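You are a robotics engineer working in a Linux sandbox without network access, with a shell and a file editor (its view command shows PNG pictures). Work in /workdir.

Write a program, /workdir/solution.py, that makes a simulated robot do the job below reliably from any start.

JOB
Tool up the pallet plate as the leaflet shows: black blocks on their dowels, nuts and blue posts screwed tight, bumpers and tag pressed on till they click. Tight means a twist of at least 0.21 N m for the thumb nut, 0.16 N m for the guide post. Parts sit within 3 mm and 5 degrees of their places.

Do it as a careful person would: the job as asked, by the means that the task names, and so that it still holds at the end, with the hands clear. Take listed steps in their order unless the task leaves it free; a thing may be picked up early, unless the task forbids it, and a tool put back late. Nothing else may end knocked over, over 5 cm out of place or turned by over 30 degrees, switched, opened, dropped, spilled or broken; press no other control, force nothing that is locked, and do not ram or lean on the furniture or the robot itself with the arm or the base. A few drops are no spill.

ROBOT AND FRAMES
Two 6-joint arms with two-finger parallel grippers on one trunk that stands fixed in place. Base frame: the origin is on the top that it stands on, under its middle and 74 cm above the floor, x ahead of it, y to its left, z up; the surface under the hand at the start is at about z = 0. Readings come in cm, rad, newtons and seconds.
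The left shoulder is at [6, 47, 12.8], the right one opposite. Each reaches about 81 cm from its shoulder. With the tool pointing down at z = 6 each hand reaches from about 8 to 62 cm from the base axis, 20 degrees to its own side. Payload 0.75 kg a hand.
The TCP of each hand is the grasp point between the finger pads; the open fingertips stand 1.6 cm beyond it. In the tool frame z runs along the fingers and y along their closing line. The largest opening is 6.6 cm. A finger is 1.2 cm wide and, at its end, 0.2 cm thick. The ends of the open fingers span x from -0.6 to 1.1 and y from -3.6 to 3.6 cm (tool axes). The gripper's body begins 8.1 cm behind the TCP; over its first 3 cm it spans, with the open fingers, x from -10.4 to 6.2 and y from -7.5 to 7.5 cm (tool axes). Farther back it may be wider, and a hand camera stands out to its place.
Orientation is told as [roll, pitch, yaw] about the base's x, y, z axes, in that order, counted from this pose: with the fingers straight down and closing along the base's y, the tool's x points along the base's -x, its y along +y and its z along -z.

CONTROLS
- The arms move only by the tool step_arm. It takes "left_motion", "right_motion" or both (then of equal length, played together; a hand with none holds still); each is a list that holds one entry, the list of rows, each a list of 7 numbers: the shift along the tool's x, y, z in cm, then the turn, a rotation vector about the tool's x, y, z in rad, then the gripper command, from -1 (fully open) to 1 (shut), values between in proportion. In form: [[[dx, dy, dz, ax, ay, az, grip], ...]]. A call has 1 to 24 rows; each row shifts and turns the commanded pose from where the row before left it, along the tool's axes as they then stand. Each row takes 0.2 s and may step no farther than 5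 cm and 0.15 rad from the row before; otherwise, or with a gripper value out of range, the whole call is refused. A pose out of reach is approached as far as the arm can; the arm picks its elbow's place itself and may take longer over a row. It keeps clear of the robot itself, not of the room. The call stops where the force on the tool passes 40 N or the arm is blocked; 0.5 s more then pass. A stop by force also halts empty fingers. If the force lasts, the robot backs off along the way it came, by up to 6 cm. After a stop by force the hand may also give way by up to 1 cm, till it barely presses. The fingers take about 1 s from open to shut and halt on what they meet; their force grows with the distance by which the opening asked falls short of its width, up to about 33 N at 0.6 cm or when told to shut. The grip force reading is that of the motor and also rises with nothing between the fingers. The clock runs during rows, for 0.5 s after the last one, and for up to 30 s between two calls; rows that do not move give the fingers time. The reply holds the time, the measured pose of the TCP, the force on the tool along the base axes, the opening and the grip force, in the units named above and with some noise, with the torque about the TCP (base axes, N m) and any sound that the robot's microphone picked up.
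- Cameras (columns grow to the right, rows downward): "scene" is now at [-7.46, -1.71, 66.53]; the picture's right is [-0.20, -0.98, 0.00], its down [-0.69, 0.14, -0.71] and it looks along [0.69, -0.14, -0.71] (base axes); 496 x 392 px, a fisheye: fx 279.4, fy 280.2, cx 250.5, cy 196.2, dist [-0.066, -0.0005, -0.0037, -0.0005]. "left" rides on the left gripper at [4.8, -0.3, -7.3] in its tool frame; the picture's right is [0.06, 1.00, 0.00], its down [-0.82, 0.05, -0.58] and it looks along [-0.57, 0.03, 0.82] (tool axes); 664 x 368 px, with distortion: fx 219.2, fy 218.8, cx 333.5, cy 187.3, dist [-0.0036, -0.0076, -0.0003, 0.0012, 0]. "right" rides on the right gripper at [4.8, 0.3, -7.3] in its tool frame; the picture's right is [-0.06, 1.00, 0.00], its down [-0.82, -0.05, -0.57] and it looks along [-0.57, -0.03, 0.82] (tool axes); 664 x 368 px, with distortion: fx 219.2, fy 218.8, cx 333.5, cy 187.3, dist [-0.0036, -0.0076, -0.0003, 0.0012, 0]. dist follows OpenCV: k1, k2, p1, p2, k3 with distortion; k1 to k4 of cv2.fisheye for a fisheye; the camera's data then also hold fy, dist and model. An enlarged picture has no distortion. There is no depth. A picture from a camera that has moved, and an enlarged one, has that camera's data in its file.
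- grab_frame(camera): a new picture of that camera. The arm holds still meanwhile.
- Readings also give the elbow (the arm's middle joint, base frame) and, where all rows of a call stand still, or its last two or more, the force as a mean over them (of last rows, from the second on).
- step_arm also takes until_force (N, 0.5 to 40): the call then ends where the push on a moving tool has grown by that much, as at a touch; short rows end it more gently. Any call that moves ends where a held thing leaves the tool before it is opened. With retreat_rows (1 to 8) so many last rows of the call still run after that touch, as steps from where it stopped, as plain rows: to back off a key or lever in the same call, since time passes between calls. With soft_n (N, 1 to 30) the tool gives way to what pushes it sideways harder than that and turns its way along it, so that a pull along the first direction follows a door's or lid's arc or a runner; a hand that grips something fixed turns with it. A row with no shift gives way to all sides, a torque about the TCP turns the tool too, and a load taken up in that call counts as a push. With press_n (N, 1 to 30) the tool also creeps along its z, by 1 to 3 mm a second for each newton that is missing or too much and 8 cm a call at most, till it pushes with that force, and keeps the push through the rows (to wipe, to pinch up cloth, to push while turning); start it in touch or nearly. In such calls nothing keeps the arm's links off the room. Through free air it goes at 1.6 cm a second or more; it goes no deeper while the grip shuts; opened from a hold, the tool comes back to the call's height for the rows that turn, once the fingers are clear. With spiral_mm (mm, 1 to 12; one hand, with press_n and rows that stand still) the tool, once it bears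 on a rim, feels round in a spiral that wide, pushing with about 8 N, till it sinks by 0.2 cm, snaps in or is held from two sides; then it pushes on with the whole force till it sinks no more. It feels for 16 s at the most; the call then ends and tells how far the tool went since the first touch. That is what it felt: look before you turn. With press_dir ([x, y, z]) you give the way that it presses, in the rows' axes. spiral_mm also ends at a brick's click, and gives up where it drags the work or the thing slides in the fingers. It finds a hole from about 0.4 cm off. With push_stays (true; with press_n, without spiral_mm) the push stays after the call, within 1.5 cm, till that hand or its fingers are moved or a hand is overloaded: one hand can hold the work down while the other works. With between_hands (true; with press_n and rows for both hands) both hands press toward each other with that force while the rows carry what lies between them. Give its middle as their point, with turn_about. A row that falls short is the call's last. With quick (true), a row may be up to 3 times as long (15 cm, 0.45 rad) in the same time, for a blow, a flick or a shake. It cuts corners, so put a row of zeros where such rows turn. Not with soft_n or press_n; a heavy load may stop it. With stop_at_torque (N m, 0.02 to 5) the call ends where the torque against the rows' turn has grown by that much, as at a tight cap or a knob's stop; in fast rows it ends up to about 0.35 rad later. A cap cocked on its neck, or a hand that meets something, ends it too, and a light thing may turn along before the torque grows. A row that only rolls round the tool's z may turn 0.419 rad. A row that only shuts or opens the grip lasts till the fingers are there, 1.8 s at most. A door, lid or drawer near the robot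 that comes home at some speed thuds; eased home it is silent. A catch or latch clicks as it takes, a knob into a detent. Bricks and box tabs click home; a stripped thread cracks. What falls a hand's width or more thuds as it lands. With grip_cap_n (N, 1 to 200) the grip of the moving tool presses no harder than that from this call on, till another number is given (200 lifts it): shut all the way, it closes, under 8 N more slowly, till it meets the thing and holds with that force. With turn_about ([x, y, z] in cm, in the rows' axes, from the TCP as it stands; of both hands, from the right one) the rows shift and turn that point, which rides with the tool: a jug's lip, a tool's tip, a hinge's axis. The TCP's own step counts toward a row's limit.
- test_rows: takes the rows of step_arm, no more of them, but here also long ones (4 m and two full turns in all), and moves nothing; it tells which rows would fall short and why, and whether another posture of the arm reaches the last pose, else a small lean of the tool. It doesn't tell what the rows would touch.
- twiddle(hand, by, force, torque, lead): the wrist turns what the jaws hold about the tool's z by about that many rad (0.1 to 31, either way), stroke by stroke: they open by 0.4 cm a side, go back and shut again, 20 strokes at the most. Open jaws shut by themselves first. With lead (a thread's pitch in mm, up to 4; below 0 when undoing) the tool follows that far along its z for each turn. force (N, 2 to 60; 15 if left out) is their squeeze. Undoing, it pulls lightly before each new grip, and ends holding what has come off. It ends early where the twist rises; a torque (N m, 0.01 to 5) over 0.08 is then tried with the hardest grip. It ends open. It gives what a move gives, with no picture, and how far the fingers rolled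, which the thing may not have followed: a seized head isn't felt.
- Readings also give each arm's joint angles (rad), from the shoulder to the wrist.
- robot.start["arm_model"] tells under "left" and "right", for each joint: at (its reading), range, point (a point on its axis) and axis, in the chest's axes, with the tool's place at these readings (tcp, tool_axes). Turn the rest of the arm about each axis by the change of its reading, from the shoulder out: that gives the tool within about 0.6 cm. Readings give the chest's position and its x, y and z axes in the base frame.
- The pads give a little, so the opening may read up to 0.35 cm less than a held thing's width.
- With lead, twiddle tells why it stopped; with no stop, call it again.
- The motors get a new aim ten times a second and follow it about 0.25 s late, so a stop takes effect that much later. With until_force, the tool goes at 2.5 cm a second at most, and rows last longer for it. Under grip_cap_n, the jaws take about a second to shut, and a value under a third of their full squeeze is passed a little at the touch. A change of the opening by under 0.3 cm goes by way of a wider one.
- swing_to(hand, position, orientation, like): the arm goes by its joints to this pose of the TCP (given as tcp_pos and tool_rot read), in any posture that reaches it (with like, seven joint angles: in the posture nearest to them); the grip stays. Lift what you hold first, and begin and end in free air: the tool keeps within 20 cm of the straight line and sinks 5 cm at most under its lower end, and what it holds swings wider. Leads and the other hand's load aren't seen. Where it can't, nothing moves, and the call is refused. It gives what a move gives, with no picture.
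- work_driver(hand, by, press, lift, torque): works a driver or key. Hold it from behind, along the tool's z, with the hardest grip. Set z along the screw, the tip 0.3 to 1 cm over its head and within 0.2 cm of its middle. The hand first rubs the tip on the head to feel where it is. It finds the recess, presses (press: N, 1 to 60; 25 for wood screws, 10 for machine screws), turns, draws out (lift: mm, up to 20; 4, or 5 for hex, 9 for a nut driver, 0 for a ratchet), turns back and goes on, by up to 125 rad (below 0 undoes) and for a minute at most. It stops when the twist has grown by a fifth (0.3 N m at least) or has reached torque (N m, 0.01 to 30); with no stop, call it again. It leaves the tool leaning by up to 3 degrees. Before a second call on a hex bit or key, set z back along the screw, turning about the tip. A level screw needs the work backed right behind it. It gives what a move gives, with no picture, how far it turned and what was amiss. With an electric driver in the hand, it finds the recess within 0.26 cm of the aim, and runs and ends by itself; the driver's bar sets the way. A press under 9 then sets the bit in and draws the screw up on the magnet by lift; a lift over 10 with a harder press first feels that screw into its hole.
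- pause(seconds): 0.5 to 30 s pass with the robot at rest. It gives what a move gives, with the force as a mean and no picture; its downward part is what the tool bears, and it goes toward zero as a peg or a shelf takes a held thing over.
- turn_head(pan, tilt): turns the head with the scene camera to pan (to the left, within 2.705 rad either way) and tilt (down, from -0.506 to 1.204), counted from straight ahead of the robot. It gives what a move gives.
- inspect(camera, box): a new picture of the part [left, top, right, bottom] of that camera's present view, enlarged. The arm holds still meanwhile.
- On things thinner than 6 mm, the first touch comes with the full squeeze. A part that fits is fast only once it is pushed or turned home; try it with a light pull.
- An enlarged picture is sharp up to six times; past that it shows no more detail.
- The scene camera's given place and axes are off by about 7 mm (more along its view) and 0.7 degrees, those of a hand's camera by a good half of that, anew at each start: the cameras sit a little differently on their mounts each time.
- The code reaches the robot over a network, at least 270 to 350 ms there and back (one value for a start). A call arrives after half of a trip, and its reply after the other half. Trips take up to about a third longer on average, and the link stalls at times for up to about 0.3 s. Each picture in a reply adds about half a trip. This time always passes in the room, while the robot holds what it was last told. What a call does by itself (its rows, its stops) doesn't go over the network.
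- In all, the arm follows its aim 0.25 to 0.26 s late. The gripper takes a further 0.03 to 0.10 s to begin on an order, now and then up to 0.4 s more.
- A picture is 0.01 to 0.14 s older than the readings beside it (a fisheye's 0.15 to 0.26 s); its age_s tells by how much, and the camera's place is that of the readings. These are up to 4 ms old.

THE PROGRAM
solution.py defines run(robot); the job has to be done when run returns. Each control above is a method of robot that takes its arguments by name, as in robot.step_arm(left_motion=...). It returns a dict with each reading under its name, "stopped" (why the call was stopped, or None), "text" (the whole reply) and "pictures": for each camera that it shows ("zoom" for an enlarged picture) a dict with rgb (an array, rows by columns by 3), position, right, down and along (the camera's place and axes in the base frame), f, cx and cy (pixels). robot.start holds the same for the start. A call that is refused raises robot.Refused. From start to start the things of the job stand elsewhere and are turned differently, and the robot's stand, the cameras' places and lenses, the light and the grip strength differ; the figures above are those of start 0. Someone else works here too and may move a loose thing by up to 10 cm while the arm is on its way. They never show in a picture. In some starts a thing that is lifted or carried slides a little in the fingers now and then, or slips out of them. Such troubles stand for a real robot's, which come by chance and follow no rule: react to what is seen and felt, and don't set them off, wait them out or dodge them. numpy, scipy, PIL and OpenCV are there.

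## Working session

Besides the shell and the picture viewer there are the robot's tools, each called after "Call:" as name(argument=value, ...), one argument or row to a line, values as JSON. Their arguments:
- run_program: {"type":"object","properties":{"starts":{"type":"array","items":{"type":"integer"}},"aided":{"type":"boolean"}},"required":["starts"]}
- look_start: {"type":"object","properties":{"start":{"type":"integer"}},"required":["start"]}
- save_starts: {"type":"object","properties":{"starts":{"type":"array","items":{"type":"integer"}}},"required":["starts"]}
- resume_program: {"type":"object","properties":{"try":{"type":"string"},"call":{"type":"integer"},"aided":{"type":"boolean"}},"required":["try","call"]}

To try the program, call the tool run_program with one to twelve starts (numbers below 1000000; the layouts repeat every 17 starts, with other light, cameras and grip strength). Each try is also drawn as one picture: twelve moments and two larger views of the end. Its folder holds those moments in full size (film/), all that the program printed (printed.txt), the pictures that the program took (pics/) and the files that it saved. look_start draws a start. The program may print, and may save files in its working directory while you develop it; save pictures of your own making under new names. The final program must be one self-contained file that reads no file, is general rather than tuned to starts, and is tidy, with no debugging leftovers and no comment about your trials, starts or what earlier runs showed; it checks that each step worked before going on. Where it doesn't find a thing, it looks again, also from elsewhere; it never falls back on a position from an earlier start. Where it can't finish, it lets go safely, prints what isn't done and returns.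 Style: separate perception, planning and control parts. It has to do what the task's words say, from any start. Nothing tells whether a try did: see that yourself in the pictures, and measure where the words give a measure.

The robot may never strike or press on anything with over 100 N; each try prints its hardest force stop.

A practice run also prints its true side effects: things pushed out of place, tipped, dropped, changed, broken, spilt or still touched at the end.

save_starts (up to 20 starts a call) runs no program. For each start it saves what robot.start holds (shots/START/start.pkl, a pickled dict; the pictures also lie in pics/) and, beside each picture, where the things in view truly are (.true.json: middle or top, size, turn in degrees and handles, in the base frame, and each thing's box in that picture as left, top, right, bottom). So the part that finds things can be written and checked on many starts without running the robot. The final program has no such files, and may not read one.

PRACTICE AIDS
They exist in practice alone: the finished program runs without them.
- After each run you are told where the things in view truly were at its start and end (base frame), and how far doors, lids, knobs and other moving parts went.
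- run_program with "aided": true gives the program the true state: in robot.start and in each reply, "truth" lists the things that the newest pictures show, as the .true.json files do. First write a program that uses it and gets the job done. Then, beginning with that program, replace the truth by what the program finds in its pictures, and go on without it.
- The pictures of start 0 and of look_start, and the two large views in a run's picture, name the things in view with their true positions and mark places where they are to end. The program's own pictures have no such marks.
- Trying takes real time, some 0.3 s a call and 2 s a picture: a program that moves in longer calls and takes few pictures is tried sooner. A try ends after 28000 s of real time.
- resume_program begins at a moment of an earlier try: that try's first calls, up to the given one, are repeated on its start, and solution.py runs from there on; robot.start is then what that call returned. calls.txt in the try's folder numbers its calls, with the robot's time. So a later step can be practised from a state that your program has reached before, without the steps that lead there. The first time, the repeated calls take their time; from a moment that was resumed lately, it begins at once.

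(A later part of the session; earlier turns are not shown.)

```bash
cd /workdir; ls dev dev/src runs; wc -l dev/src/*.py dev/*.py
```

```text
dev:
a1.py
a2.py
a3.py
a4.py
a5.py
a6.py
aid.py
ba.py
ba0.pkl
ba1.pkl
ba2.py
build.py
cal0.pkl
cal0.py
cal1.py
cal2.py
cal3.py
e1.py
e2.py
e3.py
e4.py
e5.py
e6.py
harness.py
lib.py
mk.sh
mont.py
nutfit.py
par.pkl
parts.py
replay.py
scale.py
src
t.py
util.py

dev/src:
00_head.py
10_geometry.py
20_shapes.py
25_world.py
30_edges.py
40_find.py
50_kin.py
52_calib.py
55_plan.py
70_arm.py
80_job.py

runs:
002_start1
003_start0
004_start0
005_start0
005_start1
005_start3
005_start5
006_start1
007_start1
008_start1
009_start1
010_start1
011_start0
011_start3
    15 dev/src/00_head.py
   234 dev/src/10_geometry.py
    92 dev/src/20_shapes.py
    78 dev/src/25_world.py
   235 dev/src/30_edges.py
    65 dev/src/40_find.py
    58 dev/src/50_kin.py
    54 dev/src/52_calib.py
   113 dev/src/55_plan.py
   167 dev/src/70_arm.py
   131 dev/src/80_job.py
    21 dev/a1.py
    19 dev/a2.py
    29 dev/a3.py
    26 dev/a4.py
    17 dev/a5.py
    18 dev/a6.py
    27 dev/aid.py
    49 dev/ba.py
    49 dev/ba2.py
     3 dev/build.py
    18 dev/cal0.py
    20 dev/cal1.py
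    20 dev/cal2.py
    23 dev/cal3.py
    35 dev/e1.py
    27 dev/e2.py
    14 dev/e3.py
    24 dev/e4.py
    47 dev/e5.py
    78 dev/e6.py
    44 dev/harness.py
  1242 dev/lib.py
    14 dev/mont.py
    10 dev/nutfit.py
    54 dev/parts.py
    48 dev/replay.py
    33 dev/scale.py
    14 dev/t.py
    47 dev/util.py
  3312 total
```

```bash
cd /workdir; cat dev/src/00_head.py dev/src/10_geometry.py dev/src/20_shapes.py dev/src/25_world.py
```

```text
"""Tools up the pallet plate as its leaflet shows.

Lengths are in cm and angles in rad; a pose is a 4 x 4 matrix. The file has five parts:
geometry, the shapes of the things, perception, planning and control, and the job on top of them.
"""
import itertools
from dataclasses import dataclass, field
from functools import cached_property

import cv2
import numpy as np
from scipy.optimize import least_squares
from scipy.spatial.transform import Rotation

cv2.setNumThreads(1)


# ======================================================================================
# Geometry
# ======================================================================================

TOOL_DOWN = np.diag([-1.0, 1.0, -1.0, 1.0])


def pose_of(position=(0, 0, 0), turn=(0, 0, 0)):
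    """The pose with this origin and rotation vector."""
    pose = np.eye(4)
    pose[:3, :3] = cv2.Rodrigues(np.asarray(turn, float))[0]
    pose[:3, 3] = position
    return pose


def upright(x, y, z=0.0, yaw=0.0):
    return pose_of((x, y, z), (0, 0, yaw))


def inverse(pose):
    out = np.eye(4)
    out[:3, :3] = pose[:3, :3].T
    out[:3, 3] = -pose[:3, :3].T @ pose[:3, 3]
    return out


def apply(pose, points):
    return np.asarray(points, float) @ pose[:3, :3].T + pose[:3, 3]


def twist_of(pose):
    """Origin and rotation vector of a pose, as six numbers."""
    return np.r_[pose[:3, 3], Rotation.from_matrix(pose[:3, :3]).as_rotvec()]


def from_twist(twist):
    return pose_of(twist[:3], twist[3:])


def shifted(pose, shift):
    """The pose moved along the axes of the frame that it is given in."""
    return pose_of(shift) @ pose


def raised(pose, height):
    return shifted(pose, (0, 0, height))


def yaw_of(pose):
    return np.arctan2(pose[1, 0], pose[0, 0])


def tilt_of(pose):
    return np.arccos(np.clip(pose[2, 2], -1, 1))


def wrap(angle, period=2 * np.pi):
    return (angle + period / 2) % period - period / 2


def unit(vectors):
    return vectors / np.maximum(np.linalg.norm(vectors, axis=-1, keepdims=True), 1e-9)


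class Solid:
    """A convex body: a rectangle (half sides `core`) widened by the radius that `profile` gives
    for each height. With no core it is a body of revolution. Its contour always shows as an edge;
    `creases` numbers the profile's points whose rings show inside the contour too."""

    def __init__(self, profile, core=(0.0, 0.0), at=(0.0, 0.0), creases=()):
        self.profile = np.array(profile, float)
        self.core = np.array(core, float)
        self.at = np.array(at, float)
        self.creases = creases
        radius, height = self.profile.T
        slopes = unit(np.c_[np.diff(height), -np.diff(radius)])
        self.faces = np.vstack([[0, -1], slopes, [0, 1]])
        self.middle = np.r_[self.at, (height[0] + height[-1]) / 2]
        self.reach = np.hypot(np.hypot(*self.core) + radius.max(), (height[-1] - height[0]) / 2)
        angles = np.arange(16) * np.pi / 8
        ways = np.c_[np.cos(angles), np.sin(angles)]
        planes = [[0, 0, -1, -height[0]], [0, 0, 1, height[-1]]]
        for (r, z), (out, up) in zip(self.profile, slopes):
            offset = out * (np.abs(ways) @ self.core + ways @ self.at + r) + up * z
            planes += np.c_[out * ways, np.full(16, up), offset].tolist()
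        self.planes = np.array(planes)

    def ring(self, radius, spacing):
        """Points around the body at one radius, with their outward directions."""
        count = int(np.clip(np.pi * radius / 2 / spacing, 2, 12))
        points, ways = [], []
        for quarter in range(4):
            angles = (quarter + (np.arange(count) + 0.5) / count) * np.pi / 2
            way = np.c_[np.cos(angles), np.sin(angles)]
            points.append(np.sign(way) * self.core + radius * way)
            ways.append(way)
            out = np.round([np.cos(quarter * np.pi / 2), np.sin(quarter * np.pi / 2)])
            side = np.array([-out[1], out[0]])
            half = np.abs(side) @ self.core
            steps = min(int(2 * half / spacing), 40)
            along = ((np.arange(steps) + 0.5) / max(steps, 1) * 2 - 1) * half
            points.append(out * (self.core + radius) + along[:, None] * side)
            ways.append(np.tile(out, (steps, 1)))
        return np.vstack(points) + self.at, np.vstack(ways)

    def outline(self, eye, spacing):
        """Points on the edges that an eye sees, with the edges' directions."""
        points, tangents = [], []
        for index, (radius, height) in enumerate(self.profile):
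            flat, ways = self.ring(radius, spacing)
            ring = np.c_[flat, np.full(len(flat), height)]
            sight = eye - ring
            level = np.sum(sight[:, :2] * ways, axis=1)
            facing = [out * level + up * sight[:, 2] > 0 for out, up in self.faces[index:index + 2]]
            seen = facing[0] | facing[1] if index in self.creases else facing[0] ^ facing[1]
            points.append(ring[seen])
            tangents.append(np.c_[-ways[:, 1], ways[:, 0], np.zeros(len(ways))][seen])
        angles = np.linspace(0, 2 * np.pi, 181) + 0.01
        ways = np.c_[np.cos(angles), np.sin(angles)]
        corners = np.sign(ways) * self.core + self.at
        for low, high, (out, up) in zip(self.profile, self.profile[1:], self.faces[1:]):
            steps = min(int(np.hypot(*(high - low)) / spacing), 30)
            facing = out * (np.sum((eye[:2] - corners) * ways, axis=1) - low[0]) + up * (eye[2] - low[1])
            for k in np.flatnonzero(facing[1:] * facing[:-1] < 0) if steps else ():
                start, end = (np.r_[corners[k] + r * ways[k], z] for r, z in (low, high))
                points.append(start + ((np.arange(steps) + 0.5) / steps)[:, None] * (end - start))
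                tangents.append(np.tile(unit(end - start), (steps, 1)))
        return np.vstack(points), np.vstack(tangents)

    def hides(self, eye, points, margin):
        """Which points lie behind the body, grown by the margin."""
        hidden = np.zeros(len(points), bool)
        rays = points - eye
        share = np.clip(rays @ (self.middle - eye) / np.sum(rays * rays, axis=1), 0, 1)
        near = np.linalg.norm(eye + share[:, None] * rays - self.middle, axis=1) < self.reach + margin + 0.1
        if near.any():
            room = self.planes[:, 3] + margin - self.planes[:, :3] @ eye
            rate = rays[near] @ self.planes[:, :3].T
            limit = room / np.where(np.abs(rate) < 1e-9, 1e-9, rate)
            enter = np.where(rate < 0, limit, 0).max(axis=1)
            leave = np.where(rate >= 0, limit, 1).min(axis=1)
            hidden[near] = enter < np.minimum(leave, 1)
        return hidden

    def distance(self, points):
        """About how far points lie outside the body."""
        flat = np.maximum(np.abs(points[:, :2] - self.at) - self.core, 0)
        side = np.linalg.norm(flat, axis=1) - self.profile[:, 0].max()
        end = np.abs(points[:, 2] - self.middle[2]) - (self.profile[-1, 1] - self.middle[2])
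        return np.hypot(np.maximum(side, 0), np.maximum(end, 0)) + np.minimum(np.maximum(side, end), 0)

    def corners(self):
        rings = [np.c_[flat, np.full(len(flat), z)]
                 for r, z in self.profile for flat in [self.ring(r, max(r / 3, self.core.max() / 2))[0]]]
        return np.vstack(rings)


class Shape:
    """Convex solids, and flat marks on top of them such as the rims of holes."""

    def __init__(self, solids, marks=()):
        self.solids = list(solids)
        self.marks = list(marks)
        self.hull = np.vstack([solid.corners() for solid in self.solids])
        self.height = self.hull[:, 2].max()
        self.radius = np.linalg.norm(self.hull[:, :2], axis=1).max()

    @cached_property
    def cloud(self):
        """Points all over the surface."""
        spacing = max(0.7, self.radius / 10, self.height / 14)
        axes = [np.linspace(low, high, int((high - low) / spacing) + 2)
                for low, high in zip(self.hull.min(axis=0), self.hull.max(axis=0))]
        grid = np.stack(np.meshgrid(*axes), axis=-1).reshape(-1, 3)
        depth = self.distance(grid)
        points = np.vstack([self.hull, grid[(depth < 0.05) & (depth > -spacing / 2)]])
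        return points[np.unique(np.round(points / spacing / 0.7), axis=0, return_index=True)[1]]

    def outline(self, eye, focal, pixels):
        """Visible edge points about so many pixels apart, their directions, and their owners."""
        points, tangents, owners = [], [], []
        for index, piece in enumerate(self.solids + self.marks):
            spacing = pixels * np.linalg.norm(eye - piece.middle) / focal
            if index >= len(self.solids) and eye[2] < piece.middle[2]:
                continue
            piece_points, piece_tangents = piece.outline(eye, spacing)
            points.append(piece_points)
            tangents.append(piece_tangents)
            owners.append(np.full(len(piece_points), index))
        points, tangents, owners = np.vstack(points), np.vstack(tangents), np.concatenate(owners)
        seen = np.ones(len(points), bool)
        for index, solid in enumerate(self.solids):
            seen &= (owners == index) | ~solid.hides(eye, points, -0.02)
        return points[seen], tangents[seen], owners[seen]

    def hides(self, eye, points, margin):
        return np.any([solid.hides(eye, points, margin) for solid in self.solids], axis=0)

    def distance(self, points):
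        return np.min([solid.distance(points) for solid in self.solids], axis=0)


class Group:
    """Shapes that stand fixed to one another, each with its pose."""

    def __init__(self, members):
        self.members = members

    def outline(self, eye, focal, pixels):
        points, tangents, owners = [], [], []
        for index, (shape, pose) in enumerate(self.members):
            own_points, own_tangents, _ = shape.outline(apply(inverse(pose), eye), focal, pixels)
            own_points = apply(pose, own_points)
            seen = ~hidden(eye, own_points, self.members[:index] + self.members[index + 1:])
            points.append(own_points[seen])
            tangents.append(own_tangents[seen] @ pose[:3, :3].T)
            owners.append(np.full(seen.sum(), index))
        return np.vstack(points), np.vstack(tangents), np.concatenate(owners)


def hidden(eye, points, shapes):
    """Which points lie behind any of these shapes, each given with its pose."""
    covered = np.zeros(len(points), bool)
    for shape, pose in shapes:
        back = inverse(pose)
        covered |= shape.hides(apply(back, eye), apply(back, points), 0.03)
    return covered


def mark(x, y, z, radius, core=(0, 0)):
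    """A flat outline on a top face."""
    return Solid([(radius, z - 1e-3), (radius, z)], core, (x, y))


# ======================================================================================
# The things of the job. A part's origin is the middle of its foot; the plate's is the middle of
# its top face, with its label toward -x.
# ======================================================================================

def box(length, width, height, rounding, **more):
    return Solid([(rounding, 0), (rounding, height)], (length / 2 - rounding, width / 2 - rounding), **more)


def capped(radius, height, bevel_width, bevel_height):
    profile = [(radius, 0), (radius, height - bevel_height), (radius - bevel_width, height)]
    return Shape([Solid(profile, creases=[1, 2])])


def peg(x, y, radius, height, tip, taper):
    return Solid([(radius, 0), (radius, height - taper), (tip, height)], at=(x, y))


def stud(x, y, height):
    return Solid([(0.4, 0), (0.4, height - 0.08), (0.32, height)], at=(x, y), creases=[2])


def nest_bar(length, dowel_hole, pin_hole):
    holes = [mark(0, 0, 2.2, 0.46), mark(dowel_hole, 0, 2.2, 0.33), mark(-pin_hole, 0, 2.2, 0.43)]
    return Shape([box(length, 4.4, 2.2, 0.5, creases=[1])], holes)


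PLATE_TOP = 1.2
CORNERS = [(x, y) for y in (17.51, -17.51) for x in (8.45, -8.45)]
TAG_PEG = (-7.945, 0.26)
LONG_STUD, SHORT_STUD = (0, 12.27), (0, 4.8)
POST_STUDS = [(3.32, -3.56), (-3.32, -3.56)]
LOW_BLOCKS = [(7.636, -10.595), (-7.636, -10.595)]
TALL_BLOCK = (0, -12.6)

PLATE = Shape(
    [peg(x, y, 0.4, 1.18, 0.28, 0.34) for x, y in CORNERS]
    + [peg(*TAG_PEG, 0.4, 0.69, 0.28, 0.29), stud(*LONG_STUD, 3.46), stud(*SHORT_STUD, 3.46)]
    + [peg(5.05, 12.27, 0.305, 1.39, 0.2, 0.25), peg(-4.02, 4.8, 0.305, 1.39, 0.2, 0.25)]
    + [stud(x, y, 1.35) for x, y in POST_STUDS]
    + [peg(x, y + side * 1.305, 0.305, 1.02, 0.2, 0.24) for x, y in LOW_BLOCKS for side in (1, -1)]
    + [peg(side * 1.91, TALL_BLOCK[1], 0.305, 1.02, 0.2, 0.24) for side in (1, -1)],
    [mark(0, 17.35, 0.05, 0.51), mark(0, -17.35, 0.05, 0.51), mark(-8.965, 10.035, 0.01, 0.02, (0.695, 3.515))])

SHAPES = {
    "tag": capped(1.5, 1.2, 0.15, 0.15),
    "bumper": capped(1.0, 2.0, 0.3, 0.38),
    "long bar": nest_bar(14.8, 5.05, 5.55),
    "short bar": nest_bar(11.6, 4.02, 4.4),
    "nut": Shape([Solid([(1.38, 0.55), (1.38, 1.34), (1.26, 1.5)], creases=[2])], [mark(0, 0, 1.5, 0.49)]),
    "pin": Shape([Solid([(0.3, 0), (0.4, 0.2), (0.4, 1.4)]), Solid([(0.75, 1.4), (0.75, 2.4), (0.65, 2.5)]),
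                  Solid([(0.4, 2.5), (0.4, 3.76), (0.19, 4.4)])]),
    "low block": Shape([box(4.8, 2.4, 3.6, 0.3)], [mark(side * 1.31, 0, 3.6, 0.33) for side in (1, -1)]),
    "tall block": Shape([Solid([(0.33, 0), (0.33, 9.46), (0.19, 9.6)], (3.27, 1.47))]),
    "post": capped(1.5, 13.7, 0.2, 0.2),
    "plate": Shape([box(20, 38, PLATE_TOP, 0.3)] + [
        Solid(piece.profile + (0, PLATE_TOP), at=piece.at) for piece in PLATE.solids]),
    "leaflet": Shape([box(0.4, 42, 29.7, 0.1)]),
    "arm foot": Shape([Solid([(6.5, 0), (6.5, 17)])]),
    "head pole": Shape([Solid([(5.5, 0), (5.5, 2)]), Solid([(3, 0), (3, 45)])]),
}


class Fingers:
    """The two fingers at an opening, in the tool's frame."""

    FRONT, REAR, BACK = (0.87, 0.02, 1.6), (-0.12, 0.02, 1.6), (0.87, 0.2, 1.6)
    BACK_UP, REAR_UP = (1.415, 1.25, -1.0), (-0.825, 0.15, -1.0)
    WEDGE = [FRONT, REAR, BACK, (-0.13, 0.19, 1.6), (2.1, 2.4, -3.5), (-2.4, 0.4, -5.8), (-2.4, 2.6, -5.8),
             (2.0, 0.3, -5.8), (2.1, 2.6, -5.8)]
    KNUCKLE = [(x, y, z) for x, z in ((2.1, -3.6), (2.85, -4.6), (2.6, -5.8), (2.2, -7.1), (-2.2, -6.0))
               for y in (0.5, 2.7)]

    def __init__(self, opening):
        self.opening = opening

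    def sides(self, points):
        return [(np.array(points) + (0, self.opening / 2, 0)) * (1, side, 1) for side in (1, -1)]

    def outline(self, eye, focal, pixels):
        """The edges of the tips that stand out against the background for the hand's camera."""
        points, tangents = [], []
        for line in ((self.FRONT, self.REAR), (self.BACK, self.BACK_UP), (self.REAR, self.REAR_UP)):
            for start, end in self.sides(line):
                points.append(start + np.linspace(0.08, 0.92, 25)[:, None] * (end - start))
                tangents.append(np.tile(unit(end - start), (25, 1)))
        return np.vstack(points), np.vstack(tangents), np.zeros(150, int)

    def pieces(self):
        return self.sides(self.WEDGE) + self.sides(self.KNUCKLE)


@dataclass(frozen=True)
class Handling:
    """How a kind of part is held and fastened."""
    width: float            # between the fingers
    hold: float             # height of the TCP above the part's foot
    aside: float            # of the part's axis along the tool's x, where the pads have their middle
    period: float           # the turn after which the part fits again; 0 if it is round
    entry: float            # height above its seat at which it meets its peg or hole
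    fastening: str = "set"  # or "click" or "screw"
    tight: float = 0.0      # the twist that the job asks for, in N m


HANDLING = {
    "tag": Handling(3.0, 1.87, 0.3, 0, 0.69, "click"),
    "bumper": Handling(2.0, 2.05, 0.3, 0, 1.18, "click"),
    "long bar": Handling(4.4, 2.1, 0.2, 2 * np.pi, 3.46),
    "short bar": Handling(4.4, 2.1, 0.2, 2 * np.pi, 3.46),
    "nut": Handling(2.8, 1.95, 0.25, 0, 1.26, "screw", 0.21),
    "pin": Handling(1.5, 3.2, 0.3, 0, 1.4),
    "low block": Handling(2.4, 3.0, 0.2, np.pi, 1.02),
    "tall block": Handling(3.6, 8.6, 0.0, np.pi, 1.02),
    "post": Handling(3.0, 12.5, 0.15, 0, 1.35, "screw", 0.16),
}

# The leaflet's steps in their order: each part's seat in the plate's frame.
STEPS = (
    [("tag", upright(*TAG_PEG))]
    + [("bumper", upright(*corner)) for corner in CORNERS]
    + [("long bar", upright(*LONG_STUD)), ("short bar", upright(*SHORT_STUD, yaw=np.pi))]
    + [("nut", upright(*LONG_STUD, 2.2)), ("nut", upright(*SHORT_STUD, 2.2))]
    + [("pin", upright(-5.55, LONG_STUD[1], 0.8)), ("pin", upright(4.4, SHORT_STUD[1], 0.8))]
    + [("low block", upright(*place, yaw=np.pi / 2)) for place in LOW_BLOCKS]
    + [("tall block", upright(*TALL_BLOCK))]
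    + [("post", upright(*place)) for place in POST_STUDS])


@dataclass(eq=False)
class Thing:
    kind: str
    pose: np.ndarray
    mounted: bool = False

    @property
    def shape(self):
        return SHAPES[self.kind]

    @property
    def handling(self):
        return HANDLING[self.kind]

    @property
    def place(self):
        return self.pose[:3, 3]


class World:
    """What is known of the bench: the plate's pose, the parts, and the things to stay clear of."""

    def __init__(self):
        self.plate = None
        self.parts = []
        self.fixtures = []

    def others(self, part=None, within=25):
        """Shapes and poses of the parts that may hide some of this one."""
        return [(other.shape, other.pose) for other in self.parts
                if other is not part and (part is None or np.linalg.norm(other.place - part.place) < within)]

    def assembly(self):
        """The plate with all that is mounted on it, in the plate's frame."""
        return Group([(PLATE, np.eye(4))]
                     + [(part.shape, inverse(self.plate) @ part.pose) for part in self.parts if part.mounted])

    def obstacles(self, without=None):
        return np.vstack([apply(thing.pose, thing.shape.cloud)
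                          for thing in self.parts + self.fixtures if thing is not without])
```

```bash
cd /workdir; cat dev/src/70_arm.py dev/src/80_job.py
```

```text
# ======================================================================================
# Control: one arm
# ======================================================================================

class Setback(Exception):
    """A step did not work out; it may be tried anew."""


def read_tool(reply, hand):
    turn = Rotation.from_euler("xyz", reply[hand + "_tool_rot"]).as_rotvec()
    return pose_of(reply[hand + "_tcp_pos"], turn) @ TOOL_DOWN


def zoom_box(pixels, size, least):
    """The part of a picture that holds these pixels and is at least so wide."""
    low, high = pixels.min(axis=0), pixels.max(axis=0)
    half = np.minimum(np.maximum((high - low) / 2, least / 2 * size / size[0]), size / 2)
    middle = np.clip((low + high) / 2, half, size - half)
    return [int(round(value)) for value in (*(middle - half), *(middle + half))]


class Arm:
    """Moves a tool to true poses. A joint sags and sticks short of its aim, so each aim is set
    beyond the goal by the joint's friction band and against its sag. What error is left is
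    trimmed out from the readings."""

    BAND = np.array([4.5, 10.0, 8.0, 1.5, 1.5, 5.0]) * 1e-3
    SAG = np.array([0.017, 0.009])

    def __init__(self, robot, hand):
        self.robot, self.hand = robot, hand
        start = robot.start
        chest = pose_of(start["chest position"])
        chest[:3, :3] = Rotation.from_matrix(np.transpose(start["chest axes"])).as_matrix()
        self.chain = Chain(start["arm_model"][hand], chest)
        self.side = np.sign(self.chain.shoulder[1])
        self.lens = View(start["pictures"][hand])
        self.calibration = Calibration(self.chain, inverse(read_tool(start, hand)) @ self.lens.read)
        self.grip = -1.0
        self.reply = self.joints = None
        self.aim = self.goal = self.heading = self.trim = None
        self.note(start)
        self.lose_aim()

    @property
    def tool(self):
        return self.calibration.tool(self.joints)

    @property
    def opening(self):
        return self.reply[self.hand + "_width"]

    def note(self, reply):
        self.reply = reply
        told = np.array(reply[self.hand + "_joint angles"])[Chain.JOINTS]
        solved = self.chain.solve(read_tool(reply, self.hand), told)
        self.joints = told if solved is None else solved
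        return reply

    def command(self, goal):
        sag = np.r_[0, self.SAG * self.chain.leverage(goal), 0, 0, 0]
        return self.chain.forward(goal - sag + self.BAND * self.heading + self.trim)

    def lose_aim(self):
        """A call that is stopped leaves the aim about where the tool is."""
        self.goal, self.heading, self.trim = self.joints, np.zeros(6), np.zeros(6)
        self.aim, self.anchored = self.chain.forward(self.joints), False

    def swing(self, goal):
        """Goes through free air by the joints, which also tells the aim anew."""
        self.heading, self.trim = np.clip((goal - self.joints) / 0.01, -1, 1), np.zeros(6)
        aim = self.command(goal)
        turn = Rotation.from_matrix((aim @ TOOL_DOWN)[:3, :3]).as_euler("xyz")
        self.note(self.robot.swing_to(hand=self.hand, position=aim[:3, 3].tolist(), orientation=turn.tolist(),
                                      like=np.insert(goal, 2, 0).tolist()))
        self.aim, self.goal, self.anchored = aim, goal, True

    def send(self, aims, **options):
        """Runs one row for each aim, in as many calls as it takes, till one is stopped."""
        rows = []
        longest = 3 if options.get("quick") else 1
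        for aim in aims:
            step = twist_of(inverse(self.aim) @ aim)
            pieces = int(max(np.linalg.norm(step[:3]) / 4.9, np.linalg.norm(step[3:]) / 0.148) / longest) + 1
            for between in [self.aim @ from_twist(step * k / pieces) for k in range(1, pieces + 1)]:
                rows.append([*twist_of(inverse(self.aim) @ between).tolist(), self.grip])
                self.aim = between
        for first in range(0, len(rows), 24):
            reply = self.note(self.robot.step_arm(**{self.hand + "_motion": [rows[first:first + 24]]}, **options))
            if reply["stopped"] or "press_n" in options:
                self.lose_aim()
                break
        return self.reply

    def follow(self, path, **options):
        """Moves the tool through these true poses, one to a row."""
        goals = [self.goal]
        for pose in path:
            goals.append(self.calibration.joints(pose, goals[-1]))
            if goals[-1] is None:
                raise Setback("a pose is out of reach")
        aims = []
        for goal in goals[1:]:
            self.heading = np.clip(self.heading + (goal - self.goal) / 1.5e-3, -1, 1)
            self.goal = goal
            aims.append(self.command(goal))
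        return self.send(aims, **options)

    def go(self, *poses, pace=1.5):
        """Moves through free air, straight from pose to pose."""
        reply = self.follow(paced([self.calibration.tool(self.goal), *poses], pace))
        if reply["stopped"]:
            raise Setback("the arm was stopped: " + reply["stopped"])

    def miss(self, point):
        """How far a point that rides with the tool is from where it should be."""
        return apply(self.tool, point) - apply(self.calibration.tool(self.goal), point)

    def correct(self, point, gain=1.0, height=True):
        """Has the next aims make up for the present miss: sideways with the wrist, which hardly
        sticks, and in height with the whole arm."""
        miss = gain * self.miss(point)
        rates = self.chain.jacobian(self.joints)
        sweep = rates[:3] + np.cross(rates[3:].T, self.tool[:3, :3] @ point).T
        wrist = sweep[:2, 3:5]
        self.trim[3:5] -= np.linalg.solve(wrist.T @ wrist + 4 * np.eye(2), wrist.T @ miss[:2])
        if height:
            self.trim -= np.linalg.lstsq(rates, np.r_[0, 0, miss[2], 0, 0, 0], rcond=None)[0]

    def settle(self, goal, point, within=0.06):
        """Comes down to a pose and trims it till a point of the tool is as near as wanted."""
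        self.go(raised(goal, 0.5), pace=1.2)
        self.correct(point)
        self.follow([raised(goal, 0.25), goal])
        for _ in range(4):
            print('      settle', (self.miss(point) * 10).round(1), end='')
            if np.linalg.norm(self.miss(point)[:2]) < within:
                break
            self.correct(point, 0.8, height=False)
            self.follow([goal])

    def press(self, force, search=0):
        """Pushes straight down; with `search` it feels round for a hole, so many mm wide."""
        down = -self.aim[2, :3]
        more = {"spiral_mm": search} if search else {}
        return self.send([self.aim] * 3, press_n=force, press_dir=down.tolist(), **more)

    def set_opening(self, opening, **options):
        self.grip = float(np.clip(1 - 2 * opening / OPEN, -1, 1))
        return self.send([self.aim], **options)

    def look(self, box=None, points=None, least=100):
        """An enlarged picture of this part of the hand camera's view, or of these points."""
        if box is None:
            self.lens.pose = self.tool @ self.calibration.mount
            box = zoom_box(self.lens.project(points), self.lens.size, least)
        view = View(self.robot.inspect(camera=self.hand, box=box)["pictures"]["zoom"])
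        joints = self.chain.solve(view.read @ inverse(self.calibration.told_mount), self.joints)
        self.joints = self.joints if joints is None else joints
        view.pose = self.tool @ self.calibration.mount
        for piece in Fingers(self.opening).pieces():
            outline = np.clip(view.project(apply(self.tool, piece)), -4000, 4000)
            cv2.fillConvexPoly(view.blind, cv2.convexHull(np.round(outline).astype(np.int32)), 1)
        view.blind = cv2.dilate(view.blind, np.ones((5, 5), np.uint8))
        return view


def tool_at(x, y, z, yaw):
    return upright(x, y, z, yaw) @ TOOL_DOWN


def calibrate(arm, plate):
    side = arm.side
    calibration = arm.calibration
    stations = [(-3, 9, 17, 0), (-2, 13, 17, -90), (-2, 5, 11, 50), (-1, 4, 10, -50), (-9, 17, 17, -40)]
    for number, (x, y, z, yaw) in enumerate(stations):
        goal = plate @ tool_at(x, side * y, z - PLATE_TOP, side * np.radians(yaw))
        arm.swing(calibration.joints(goal, arm.joints))
        if calibration.seat is None:
            view = arm.look([215, 85, 455, 215])
            view.pose, view.blind = calibration.mount, np.zeros_like(view.blind)
            seat, score = find_fingers(view, arm.opening)
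            if score > 0.7:
                calibration.seat = seat
                calibration.refit()
            print("fingers", seat, score)
        view = arm.look([60, 0, 604, 300])
        spread = np.r_[[0.9] * 3, [0.05] * 3] * (1, 0.4, 0.25, 0.2, 0.2)[number]
        fit = find_plate(view, plate, spread, view.pose, 60 if number == 0 else 25)
        calibration.add_sighting(arm.joints, plate @ inverse(fit.pose) @ view.pose, fit.information)
        misfit = calibration.refit()
    print(arm.hand, misfit, calibration.values)


class Hand:
    """An arm at work in the world: it fetches parts and fits them."""

    def __init__(self, arm, world):
        self.arm, self.world = arm, world
        self.part = self.grasp = None

    def planner(self, without=None):
        return Planner(self.arm.calibration, self.world.obstacles(without or self.part))

    def travel(self, goal, opening=None):
        arm, planner = self.arm, self.planner()
        posture = planner.posture(goal)
        if posture is None:
            raise Setback("a pose is out of reach")
        if not arm.anchored:
            arm.swing(arm.joints)
        load = self.part and (self.part.shape, self.grasp)
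        way = planner.way(arm.goal, posture, max(arm.opening, opening or 0), load)
        if opening:
            arm.grip = 1 - 2 * opening / OPEN
        arm.trim[:] = 0
        arm.go(*way[1:], pace=3.0)

    def grips(self, part):
        """The ways to take a part, best first, each with its worth."""
        planner, handling = self.planner(part), part.handling
        opening = min(handling.width + 2.0, OPEN)
        options = []
        for yaw in turns(min(handling.period, np.pi)):
            tool = part.pose @ grip_of(handling, yaw)
            posture = planner.posture(tool)
            if posture is not None:
                options.append((planner.room(tool, opening, 6) - 0.1 * abs(posture[5]), grip_of(handling, yaw)))
        return sorted(options, key=lambda option: -option[0])

    def seatings(self, part, grip, seat):
        planner = self.planner(part)
        options = []
        for turn in turns(part.handling.period):
            pose = seat @ upright(0, 0, 0, turn)
            tool = pose @ grip
            posture = planner.posture(raised(tool, part.handling.entry + 3))
            if posture is not None:
                facing = 1.5 * outlook(tool, apply(self.world.plate, [piece.middle for piece in PLATE.solids + PLATE.marks]))
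                options.append((planner.room(tool, part.handling.width + 1, 6) - 0.1 * abs(posture[5]) + facing, pose))
        return sorted(options, key=lambda option: -option[0])

    def take(self, part, grip):
        arm, handling = self.arm, part.handling
        hover = part.shape.height - handling.hold + 4.5
        self.travel(raised(part.pose @ grip, hover), min(handling.width + 2.0, OPEN))
        view = arm.look(points=np.vstack([apply(part.pose, part.shape.hull) + step
                                          for step in ((1.5, 1.5, 0), (-1.5, -1.5, 0), (1.5, -1.5, 0), (-1.5, 1.5, 0))]))
        fit = find_standing(view, part, self.world.others(part), 1.5)
        show('take ' + part.kind, view, fit, part.shape, part.pose)
        if fit.score < 0.35:
            raise Setback("not found")
        part.pose = upright(*fit.pose[:3, 3], yaw_of(fit.pose))
        tool = part.pose @ grip
        arm.go(raised(tool, hover - 1.5))
        arm.settle(tool, np.array([0, 0, 0.8]), 0.07)
        arm.set_opening(0)
        print('   width', arm.opening, 'miss', arm.miss(np.zeros(3)) * 10)
        self.part, self.grasp = part, inverse(arm.tool) @ part.pose
        self.grasp[1, 3] = 0
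        arm.go(raised(tool, 2.5), pace=1.0)
        self.check_hold()

    def check_hold(self, also=None):
        arm, part = self.arm, self.part
        points = apply(arm.tool @ self.grasp, part.shape.hull)
        view = arm.look(points=points if also is None else np.vstack([points, also]), least=170)
        part.pose = arm.tool @ self.grasp
        fit = find_held(view, part, arm.tool, [])
        show('held ' + part.kind, view, fit, part.shape, part.pose)
        part.pose = fit.pose
        self.grasp = inverse(arm.tool) @ fit.pose
        print('   grasp', self.grasp[:3, 3], np.degrees(self.grasp[:2, 2]).round(1), arm.opening)
        return view

    def line_up(self, seat):
        """Holds the part just over its peg or hole. Returns the seat as seen from there."""
        arm, part, world = self.arm, self.part, self.world
        self.travel(raised(seat, part.handling.entry + 3.0) @ inverse(self.grasp))
        close = self.check_hold(seat[:3, 3])
        view = arm.look([90, 0, 574, 270])
        fit = find_assembly([view, close], world, seat[:3, 3], [(part.shape, arm.tool @ self.grasp)])
        show('plate', view, fit, world.assembly(), world.plate, seat, [(part.shape, arm.tool @ self.grasp)])
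        seat = fit.pose @ inverse(world.plate) @ seat
        seat = upright(*seat[:3, 3], yaw_of(seat))
        arm.settle(shifted(seat, (*ERR, part.handling.entry + 0.35)) @ inverse(self.grasp), self.grasp[:3, 3])
        return seat

    def offset(self, seat):
        return twist_of(pose_of(-seat[:3, 3]) @ self.arm.tool @ self.grasp @ inverse(seat) @ pose_of(seat[:3, 3]))

    def release(self):
        arm, part = self.arm, self.part
        arm.set_opening(min(part.handling.width + 1.2, OPEN))
        self.part = None
        arm.go(raised(arm.calibration.tool(arm.goal), part.shape.height - part.handling.hold + 5.0))
```

```bash
cd /workdir; cat dev/e6.py dev/aid.py dev/harness.py dev/mk.sh
```

```text
ERR=np.zeros(2)
def screw(robot,h,seat,rep):
    arm,part=h.arm,h.part; H=part.handling
    height=h.offset(seat)[2]
    def tool(yaw,z): return upright(*seat[:2,3],seat[2,3]+z)@grip_of(H,yaw)
    pl=h.planner(); out=seat[:2,3]-arm.chain.shoulder[:2]; b=np.arctan2(out[1],out[0])
    yaw=b+wrap(yaw_of(arm.tool@TOOL_DOWN)-b); hi,lo=b+2.1,b-2.1
    print('   room',[round(pl.room(tool(y,0),H.width+1),1) for y in np.linspace(lo,hi,9)])
    limits=[0.3,0.3,0.45,0.6,0.9,1.4]
    for k in range(16):
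        yaws=np.linspace(yaw,lo,int(abs(yaw-lo)/0.13)+2)[1:]
        r=arm.follow([tool(y,height-0.15-(yaw-y)*0.125/6.28) for y in yaws],stop_at_torque=limits[0])
        now=b+wrap(yaw_of(arm.tool@TOOL_DOWN)-b)
        print('   stroke',k,'turned %.2f'%(yaw-now),'lag',((arm.joints-arm.goal)*1e3).round(0),'T',r[arm.hand+'_ft_torque'],'F',r[arm.hand+'_contact_force'],arm.opening)
        stopped=r['stopped']
        while stopped and limits[1:] and now-lo>0.5:
            limits=limits[1:]; yaw=now; arm.look([215,85,455,215]); print('    truth',true_of(robot,part),'next',limits[0])
            height=h.offset(seat)[2]
            r=arm.follow([tool(y,height) for y in np.linspace(yaw,yaw-0.48,24)],stop_at_torque=limits[0]); now=b+wrap(yaw_of(arm.tool@TOOL_DOWN)-b)
            print('    slow turned %.3f'%(yaw-now),'lag',((arm.joints-arm.goal)*1e3).round(0),'T',r[arm.hand+'_ft_torque'],arm.opening); stopped=r['stopped']
        h.grasp=inverse(arm.tool)@upright(*seat[:2,3],(arm.tool@h.grasp)[2,3],yaw_of(arm.tool@h.grasp)) if 0 else h.grasp
        h.check_hold(); rep('seen'); print('    truth',true_of(robot,part))
        height=h.offset(seat)[2]
        if len(limits)<3: break
        arm.follow([tool(now,height)]); arm.set_opening(H.width+1.0)
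        arm.follow([tool(y,height) for y in np.linspace(now,hi,12)[1:]]+[tool(hi,height)],quick=True); yaw=hi
        print('    back miss',(arm.miss(np.zeros(3))*10).round(1))
        arm.set_opening(0); h.grasp=inverse(arm.tool)@raised(seat,height)
def run(robot):
    robot=Rec(robot)
    try: job(robot)
    except Exception: print(traceback.format_exc())
def job(robot):
    global ERR
    arms={h:Arm(robot,h) for h in('left','right')}
    for a in arms.values(): park(a)
    w=aided_world(robot)
    TODO=['long bar','nut','pin'] if w.plate[1,3]>-1 else ['bumper','low block','tall block','post']
    if abs(w.plate[1,3])<1: TODO=['low block','tall block','post']
    a=arms['left' if 'nut' in TODO else 'right']; calibrate(a,w.plate); h=Hand(a,w); arm=a; done=[]
    for kind,seat in STEPS:
        if kind not in TODO or (kind in done and kind!='bumper'): continue
        seat=w.plate@seat
        opts=[]
        for part in w.parts:
            if part.kind!=kind or part.mounted: continue
            for worth,grip in h.grips(part)[:2]:
                s=h.seatings(part,grip,seat)
                if s: opts.append((min(worth,s[0][0])+0.3*(worth+s[0][0]),h,part,grip,s[0][1]))
        print('==',kind,seat[:3,3],len(opts),'t',robot.t)
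        if not opts or max(o[0] for o in opts)<0.5: continue
        done.append(kind)
        worth,h,part,grip,seat=max(opts,key=lambda o:o[0]); H=part.handling
        h.take(part,grip)
        if 'bar' in kind:
            v=arm.look(points=apply(part.pose,part.shape.hull))
            fs=[fit_shape([v],part.shape,part.pose@upright(0,0,0,t),np.r_[[.1]*3,[.01]*3],reach=3) for t in (0,np.pi)]
            if fs[1].score>fs[0].score: h.grasp=h.grasp@upright(0,0,0,np.pi)
        an=len(done)*2.1+robot.t; ERR=0.25*np.array([np.cos(an),np.sin(an)])*(kind!='long bar')
        seat=h.line_up(seat)
        def rep(s): print('   ',s,(h.offset(seat)[:3]*10).round(1),np.degrees(h.offset(seat)[3:]).round(1),arm.reply[arm.hand+'_contact_force'],arm.opening,robot.t)
        rep('before')
        def down(z,pace=0.3):
            g=arm.calibration.tool(arm.goal); d=(g@h.grasp)[2,3]-seat[2,3]-z
            arm.follow([raised(g,-x) for x in np.linspace(0,d,int(abs(d)/pace)+2)[1:]]); rep('down to %.1f'%z)
            return h.offset(seat)[2]
        if down(H.entry-0.6)>H.entry-0.25: arm.press({'click':22,'set':8,'screw':6}[H.fastening],7); rep('spiral')
        elif H.fastening=='click': arm.press(22,2); rep('pressed')
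        else:
            if 'bar' in kind: down(0.8,0.5)
            down(-0.5 if H.fastening=='set' else 0.1)
        if H.fastening=='screw': screw(robot,h,seat,rep)
        else: h.check_hold(); rep('seen')
        arm.follow([arm.tool]); h.release(); part.pose=seat
        v=arm.look(points=apply(part.pose,part.shape.hull),least=250)
        f=fit_shape([v],part.shape,seat,np.r_[[.3]*3,[.02]*3],others=w.others(part),reach=v.focal/40)
        show('placed',v,f,part.shape,seat); print('   truth',true_of(robot,part))
        part.mounted=True
def scene_plate(robot):
    robot.turn_head(pan=0,tilt=1.0)
    v=View(robot.inspect(camera='scene',box=[140,86,360,306])['pictures']['zoom'])
    P0=upright(30,0,1.2)
    f=find_plate(v,P0,np.array([4,4,1.5,.01,.01,.15]),P0,75)
    along=v.pose[:3,2]; c=f.pose[:3,3]+along*(1.2-f.pose[2,3])/along[2]
    return upright(c[0],c[1],1.2,yaw_of(f.pose))
def park(arm):
    arm.swing(arm.calibration.joints(tool_at(30,arm.side*52,30,0),arm.joints))
def aided_world(robot):
    w=World(); T=list(truth_list(robot.start))
    for pan in (0.65,-0.65):
        robot.turn_head(pan=pan,tilt=1.0); T+=truth_list(robot.grab_frame(camera='scene'))
    P=scene_plate(robot); T+=truth_list(robot.last)
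    w.plate=upright(30,round(P[1,3]/5)*5,1.2); print('plate',twist_of(P))
    for t in T:
        p=upright(*t['centre'][:2],t['foot_top_z'][0],np.radians(t['yaw']))
        if any(np.linalg.norm(x.place[:2]-p[:2,3])<0.5 for x in w.parts+w.fixtures): continue
        if t['name'] in KINDS: w.parts.append(Thing(KINDS[t['name']],p@upright(0,0,0,np.pi/2*('bar' in t['name']))))
        elif t['name']=='leaflet': w.fixtures.append(Thing('leaflet',p@upright(0,0,0,np.pi/2)@pose_of((-9.65,0,0),(0,0.47,0))))
    w.fixtures+=[Thing('plate',raised(w.plate,-1.2)),Thing('arm foot',upright(6,47)),Thing('arm foot',upright(6,-47)),Thing('head pole',upright(-3,0))]
    print(len(w.parts),'parts')
    return w
def true_of(robot,part):
    T=[t for t in truth_list(robot.last) if KINDS.get(t['name'])==part.kind]
    if not T: return None
    t=min(T,key=lambda t:np.linalg.norm(np.array(t['centre'][:2])-part.place[:2])); return t['centre'][:2],t['foot_top_z'],t['yaw'],t['tilt']
# dev-only helpers appended for experiments
import pickle, time as _time
np.set_printoptions(precision=3, suppress=True, linewidth=200)
import builtins,traceback
def print(*a,**k):
    with open('log.txt','a') as f: builtins.print(*a,file=f,**k)
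def brief(t):
    for a,b in (('; the commanded pose is now the measured one','; RESET'),(' tool went since the first touch',' went'),('it sank and bears again, or is held from two sides','SANK'),(' (left hand)',''),(' (right hand)','')): t=t.replace(a,b)
    return t
class Rec:
    """Logs every call."""
    def __init__(s, robot, verbose=True):
        s._r=robot; s.start=robot.start; s.Refused=robot.Refused; s.n=0; s.verbose=verbose; s.truth={}; s.f=open('calls.pkl','wb')
        s._dump(('start',{},robot.start))
    def _dump(s,x):
        name,kw,r=x
        r=dict(r); r['pictures']={k:{a:(b if a!='rgb' else cv2.imencode('.png',b)[1]) for a,b in p.items()} for k,p in r.get('pictures',{}).items()}
        pickle.dump((name,kw,r),s.f); s.f.flush()
    def __getattr__(s,name):
        def call(**kw):
            try: r=getattr(s._r,name)(**kw)
            except s.Refused as e: s._dump((name,kw,{'refused':str(e)})); print('   REFUSED',name,e); raise
            s.t=r.get('t',getattr(s,'t',0)); s.n+=1; s._dump((name,kw,r)); s.last=r
            known=('t:','left_','right_','chest','head','left joints','right joints','taken')
            extra=[l for l in r['text'].split('\n') if not l.startswith(known) and 'an f, cx' not in l]
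            if s.verbose and (extra or r['stopped']): print('   [%d %s t=%s]'%(s.n,name,r.get('t')),r['stopped'] if not extra else '',brief(' | '.join(extra)))
            return r
        return call
_n=[0]
def show(name,view,fit,shape,guess,at=None,others=()):
    _n[0]+=1
    at=guess if at is None else at
    d=twist_of(pose_of(-at[:3,3])@fit.pose@inverse(guess)@pose_of(at[:3,3]))
    print('  #%d %s score %.2f n %d moved'%(_n[0],name,fit.score,fit.count),(d[:3]*10).round(1),np.degrees(d[3:]).round(1))
    img=np.ascontiguousarray(view.rgb[:,:,::-1]); e=Edges(view,shape,fit.pose,others,2)
    if len(e.points):
        for (x,y),s in zip(np.round(e.pixels).astype(int),e.match(fit.pose,0.8)[2]): img[y,x]=(0,255,0) if s>0.3 else (0,0,255)
    cv2.putText(img,'%d %s %.2f'%(_n[0],name,fit.score),(4,16),0,0.55,(0,255,255),1,cv2.LINE_AA)
    cv2.imwrite('fit%03d.jpg'%_n[0],img,[1,92])
    with open('views.pkl','ab') as f: pickle.dump(dict(name=name,rgb=cv2.imencode('.png',view.rgb)[1],f=view.focal,centre=view.centre,pose=view.pose,blind=cv2.imencode('.png',view.blind)[1],fit=fit.pose,guess=guess,score=fit.score),f)
KINDS={'long nest bar':'long bar','short nest bar':'short bar','locating pin':'pin','low stop block':'low block','tall rest block':'tall block','thumb nut':'nut','guide post':'post','corner bumper':'bumper','data tag':'tag'}
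def truth_list(r):
    t=r.get('truth') or []
    return t['things'] if isinstance(t,dict) else t
#!/bin/bash
# usage: mk.sh files... -> solution.py = lib + harness + files
cd /workdir; python3 dev/build.py; cat dev/lib.py dev/harness.py "$@" > solution.py; python3 -m py_compile solution.py
```

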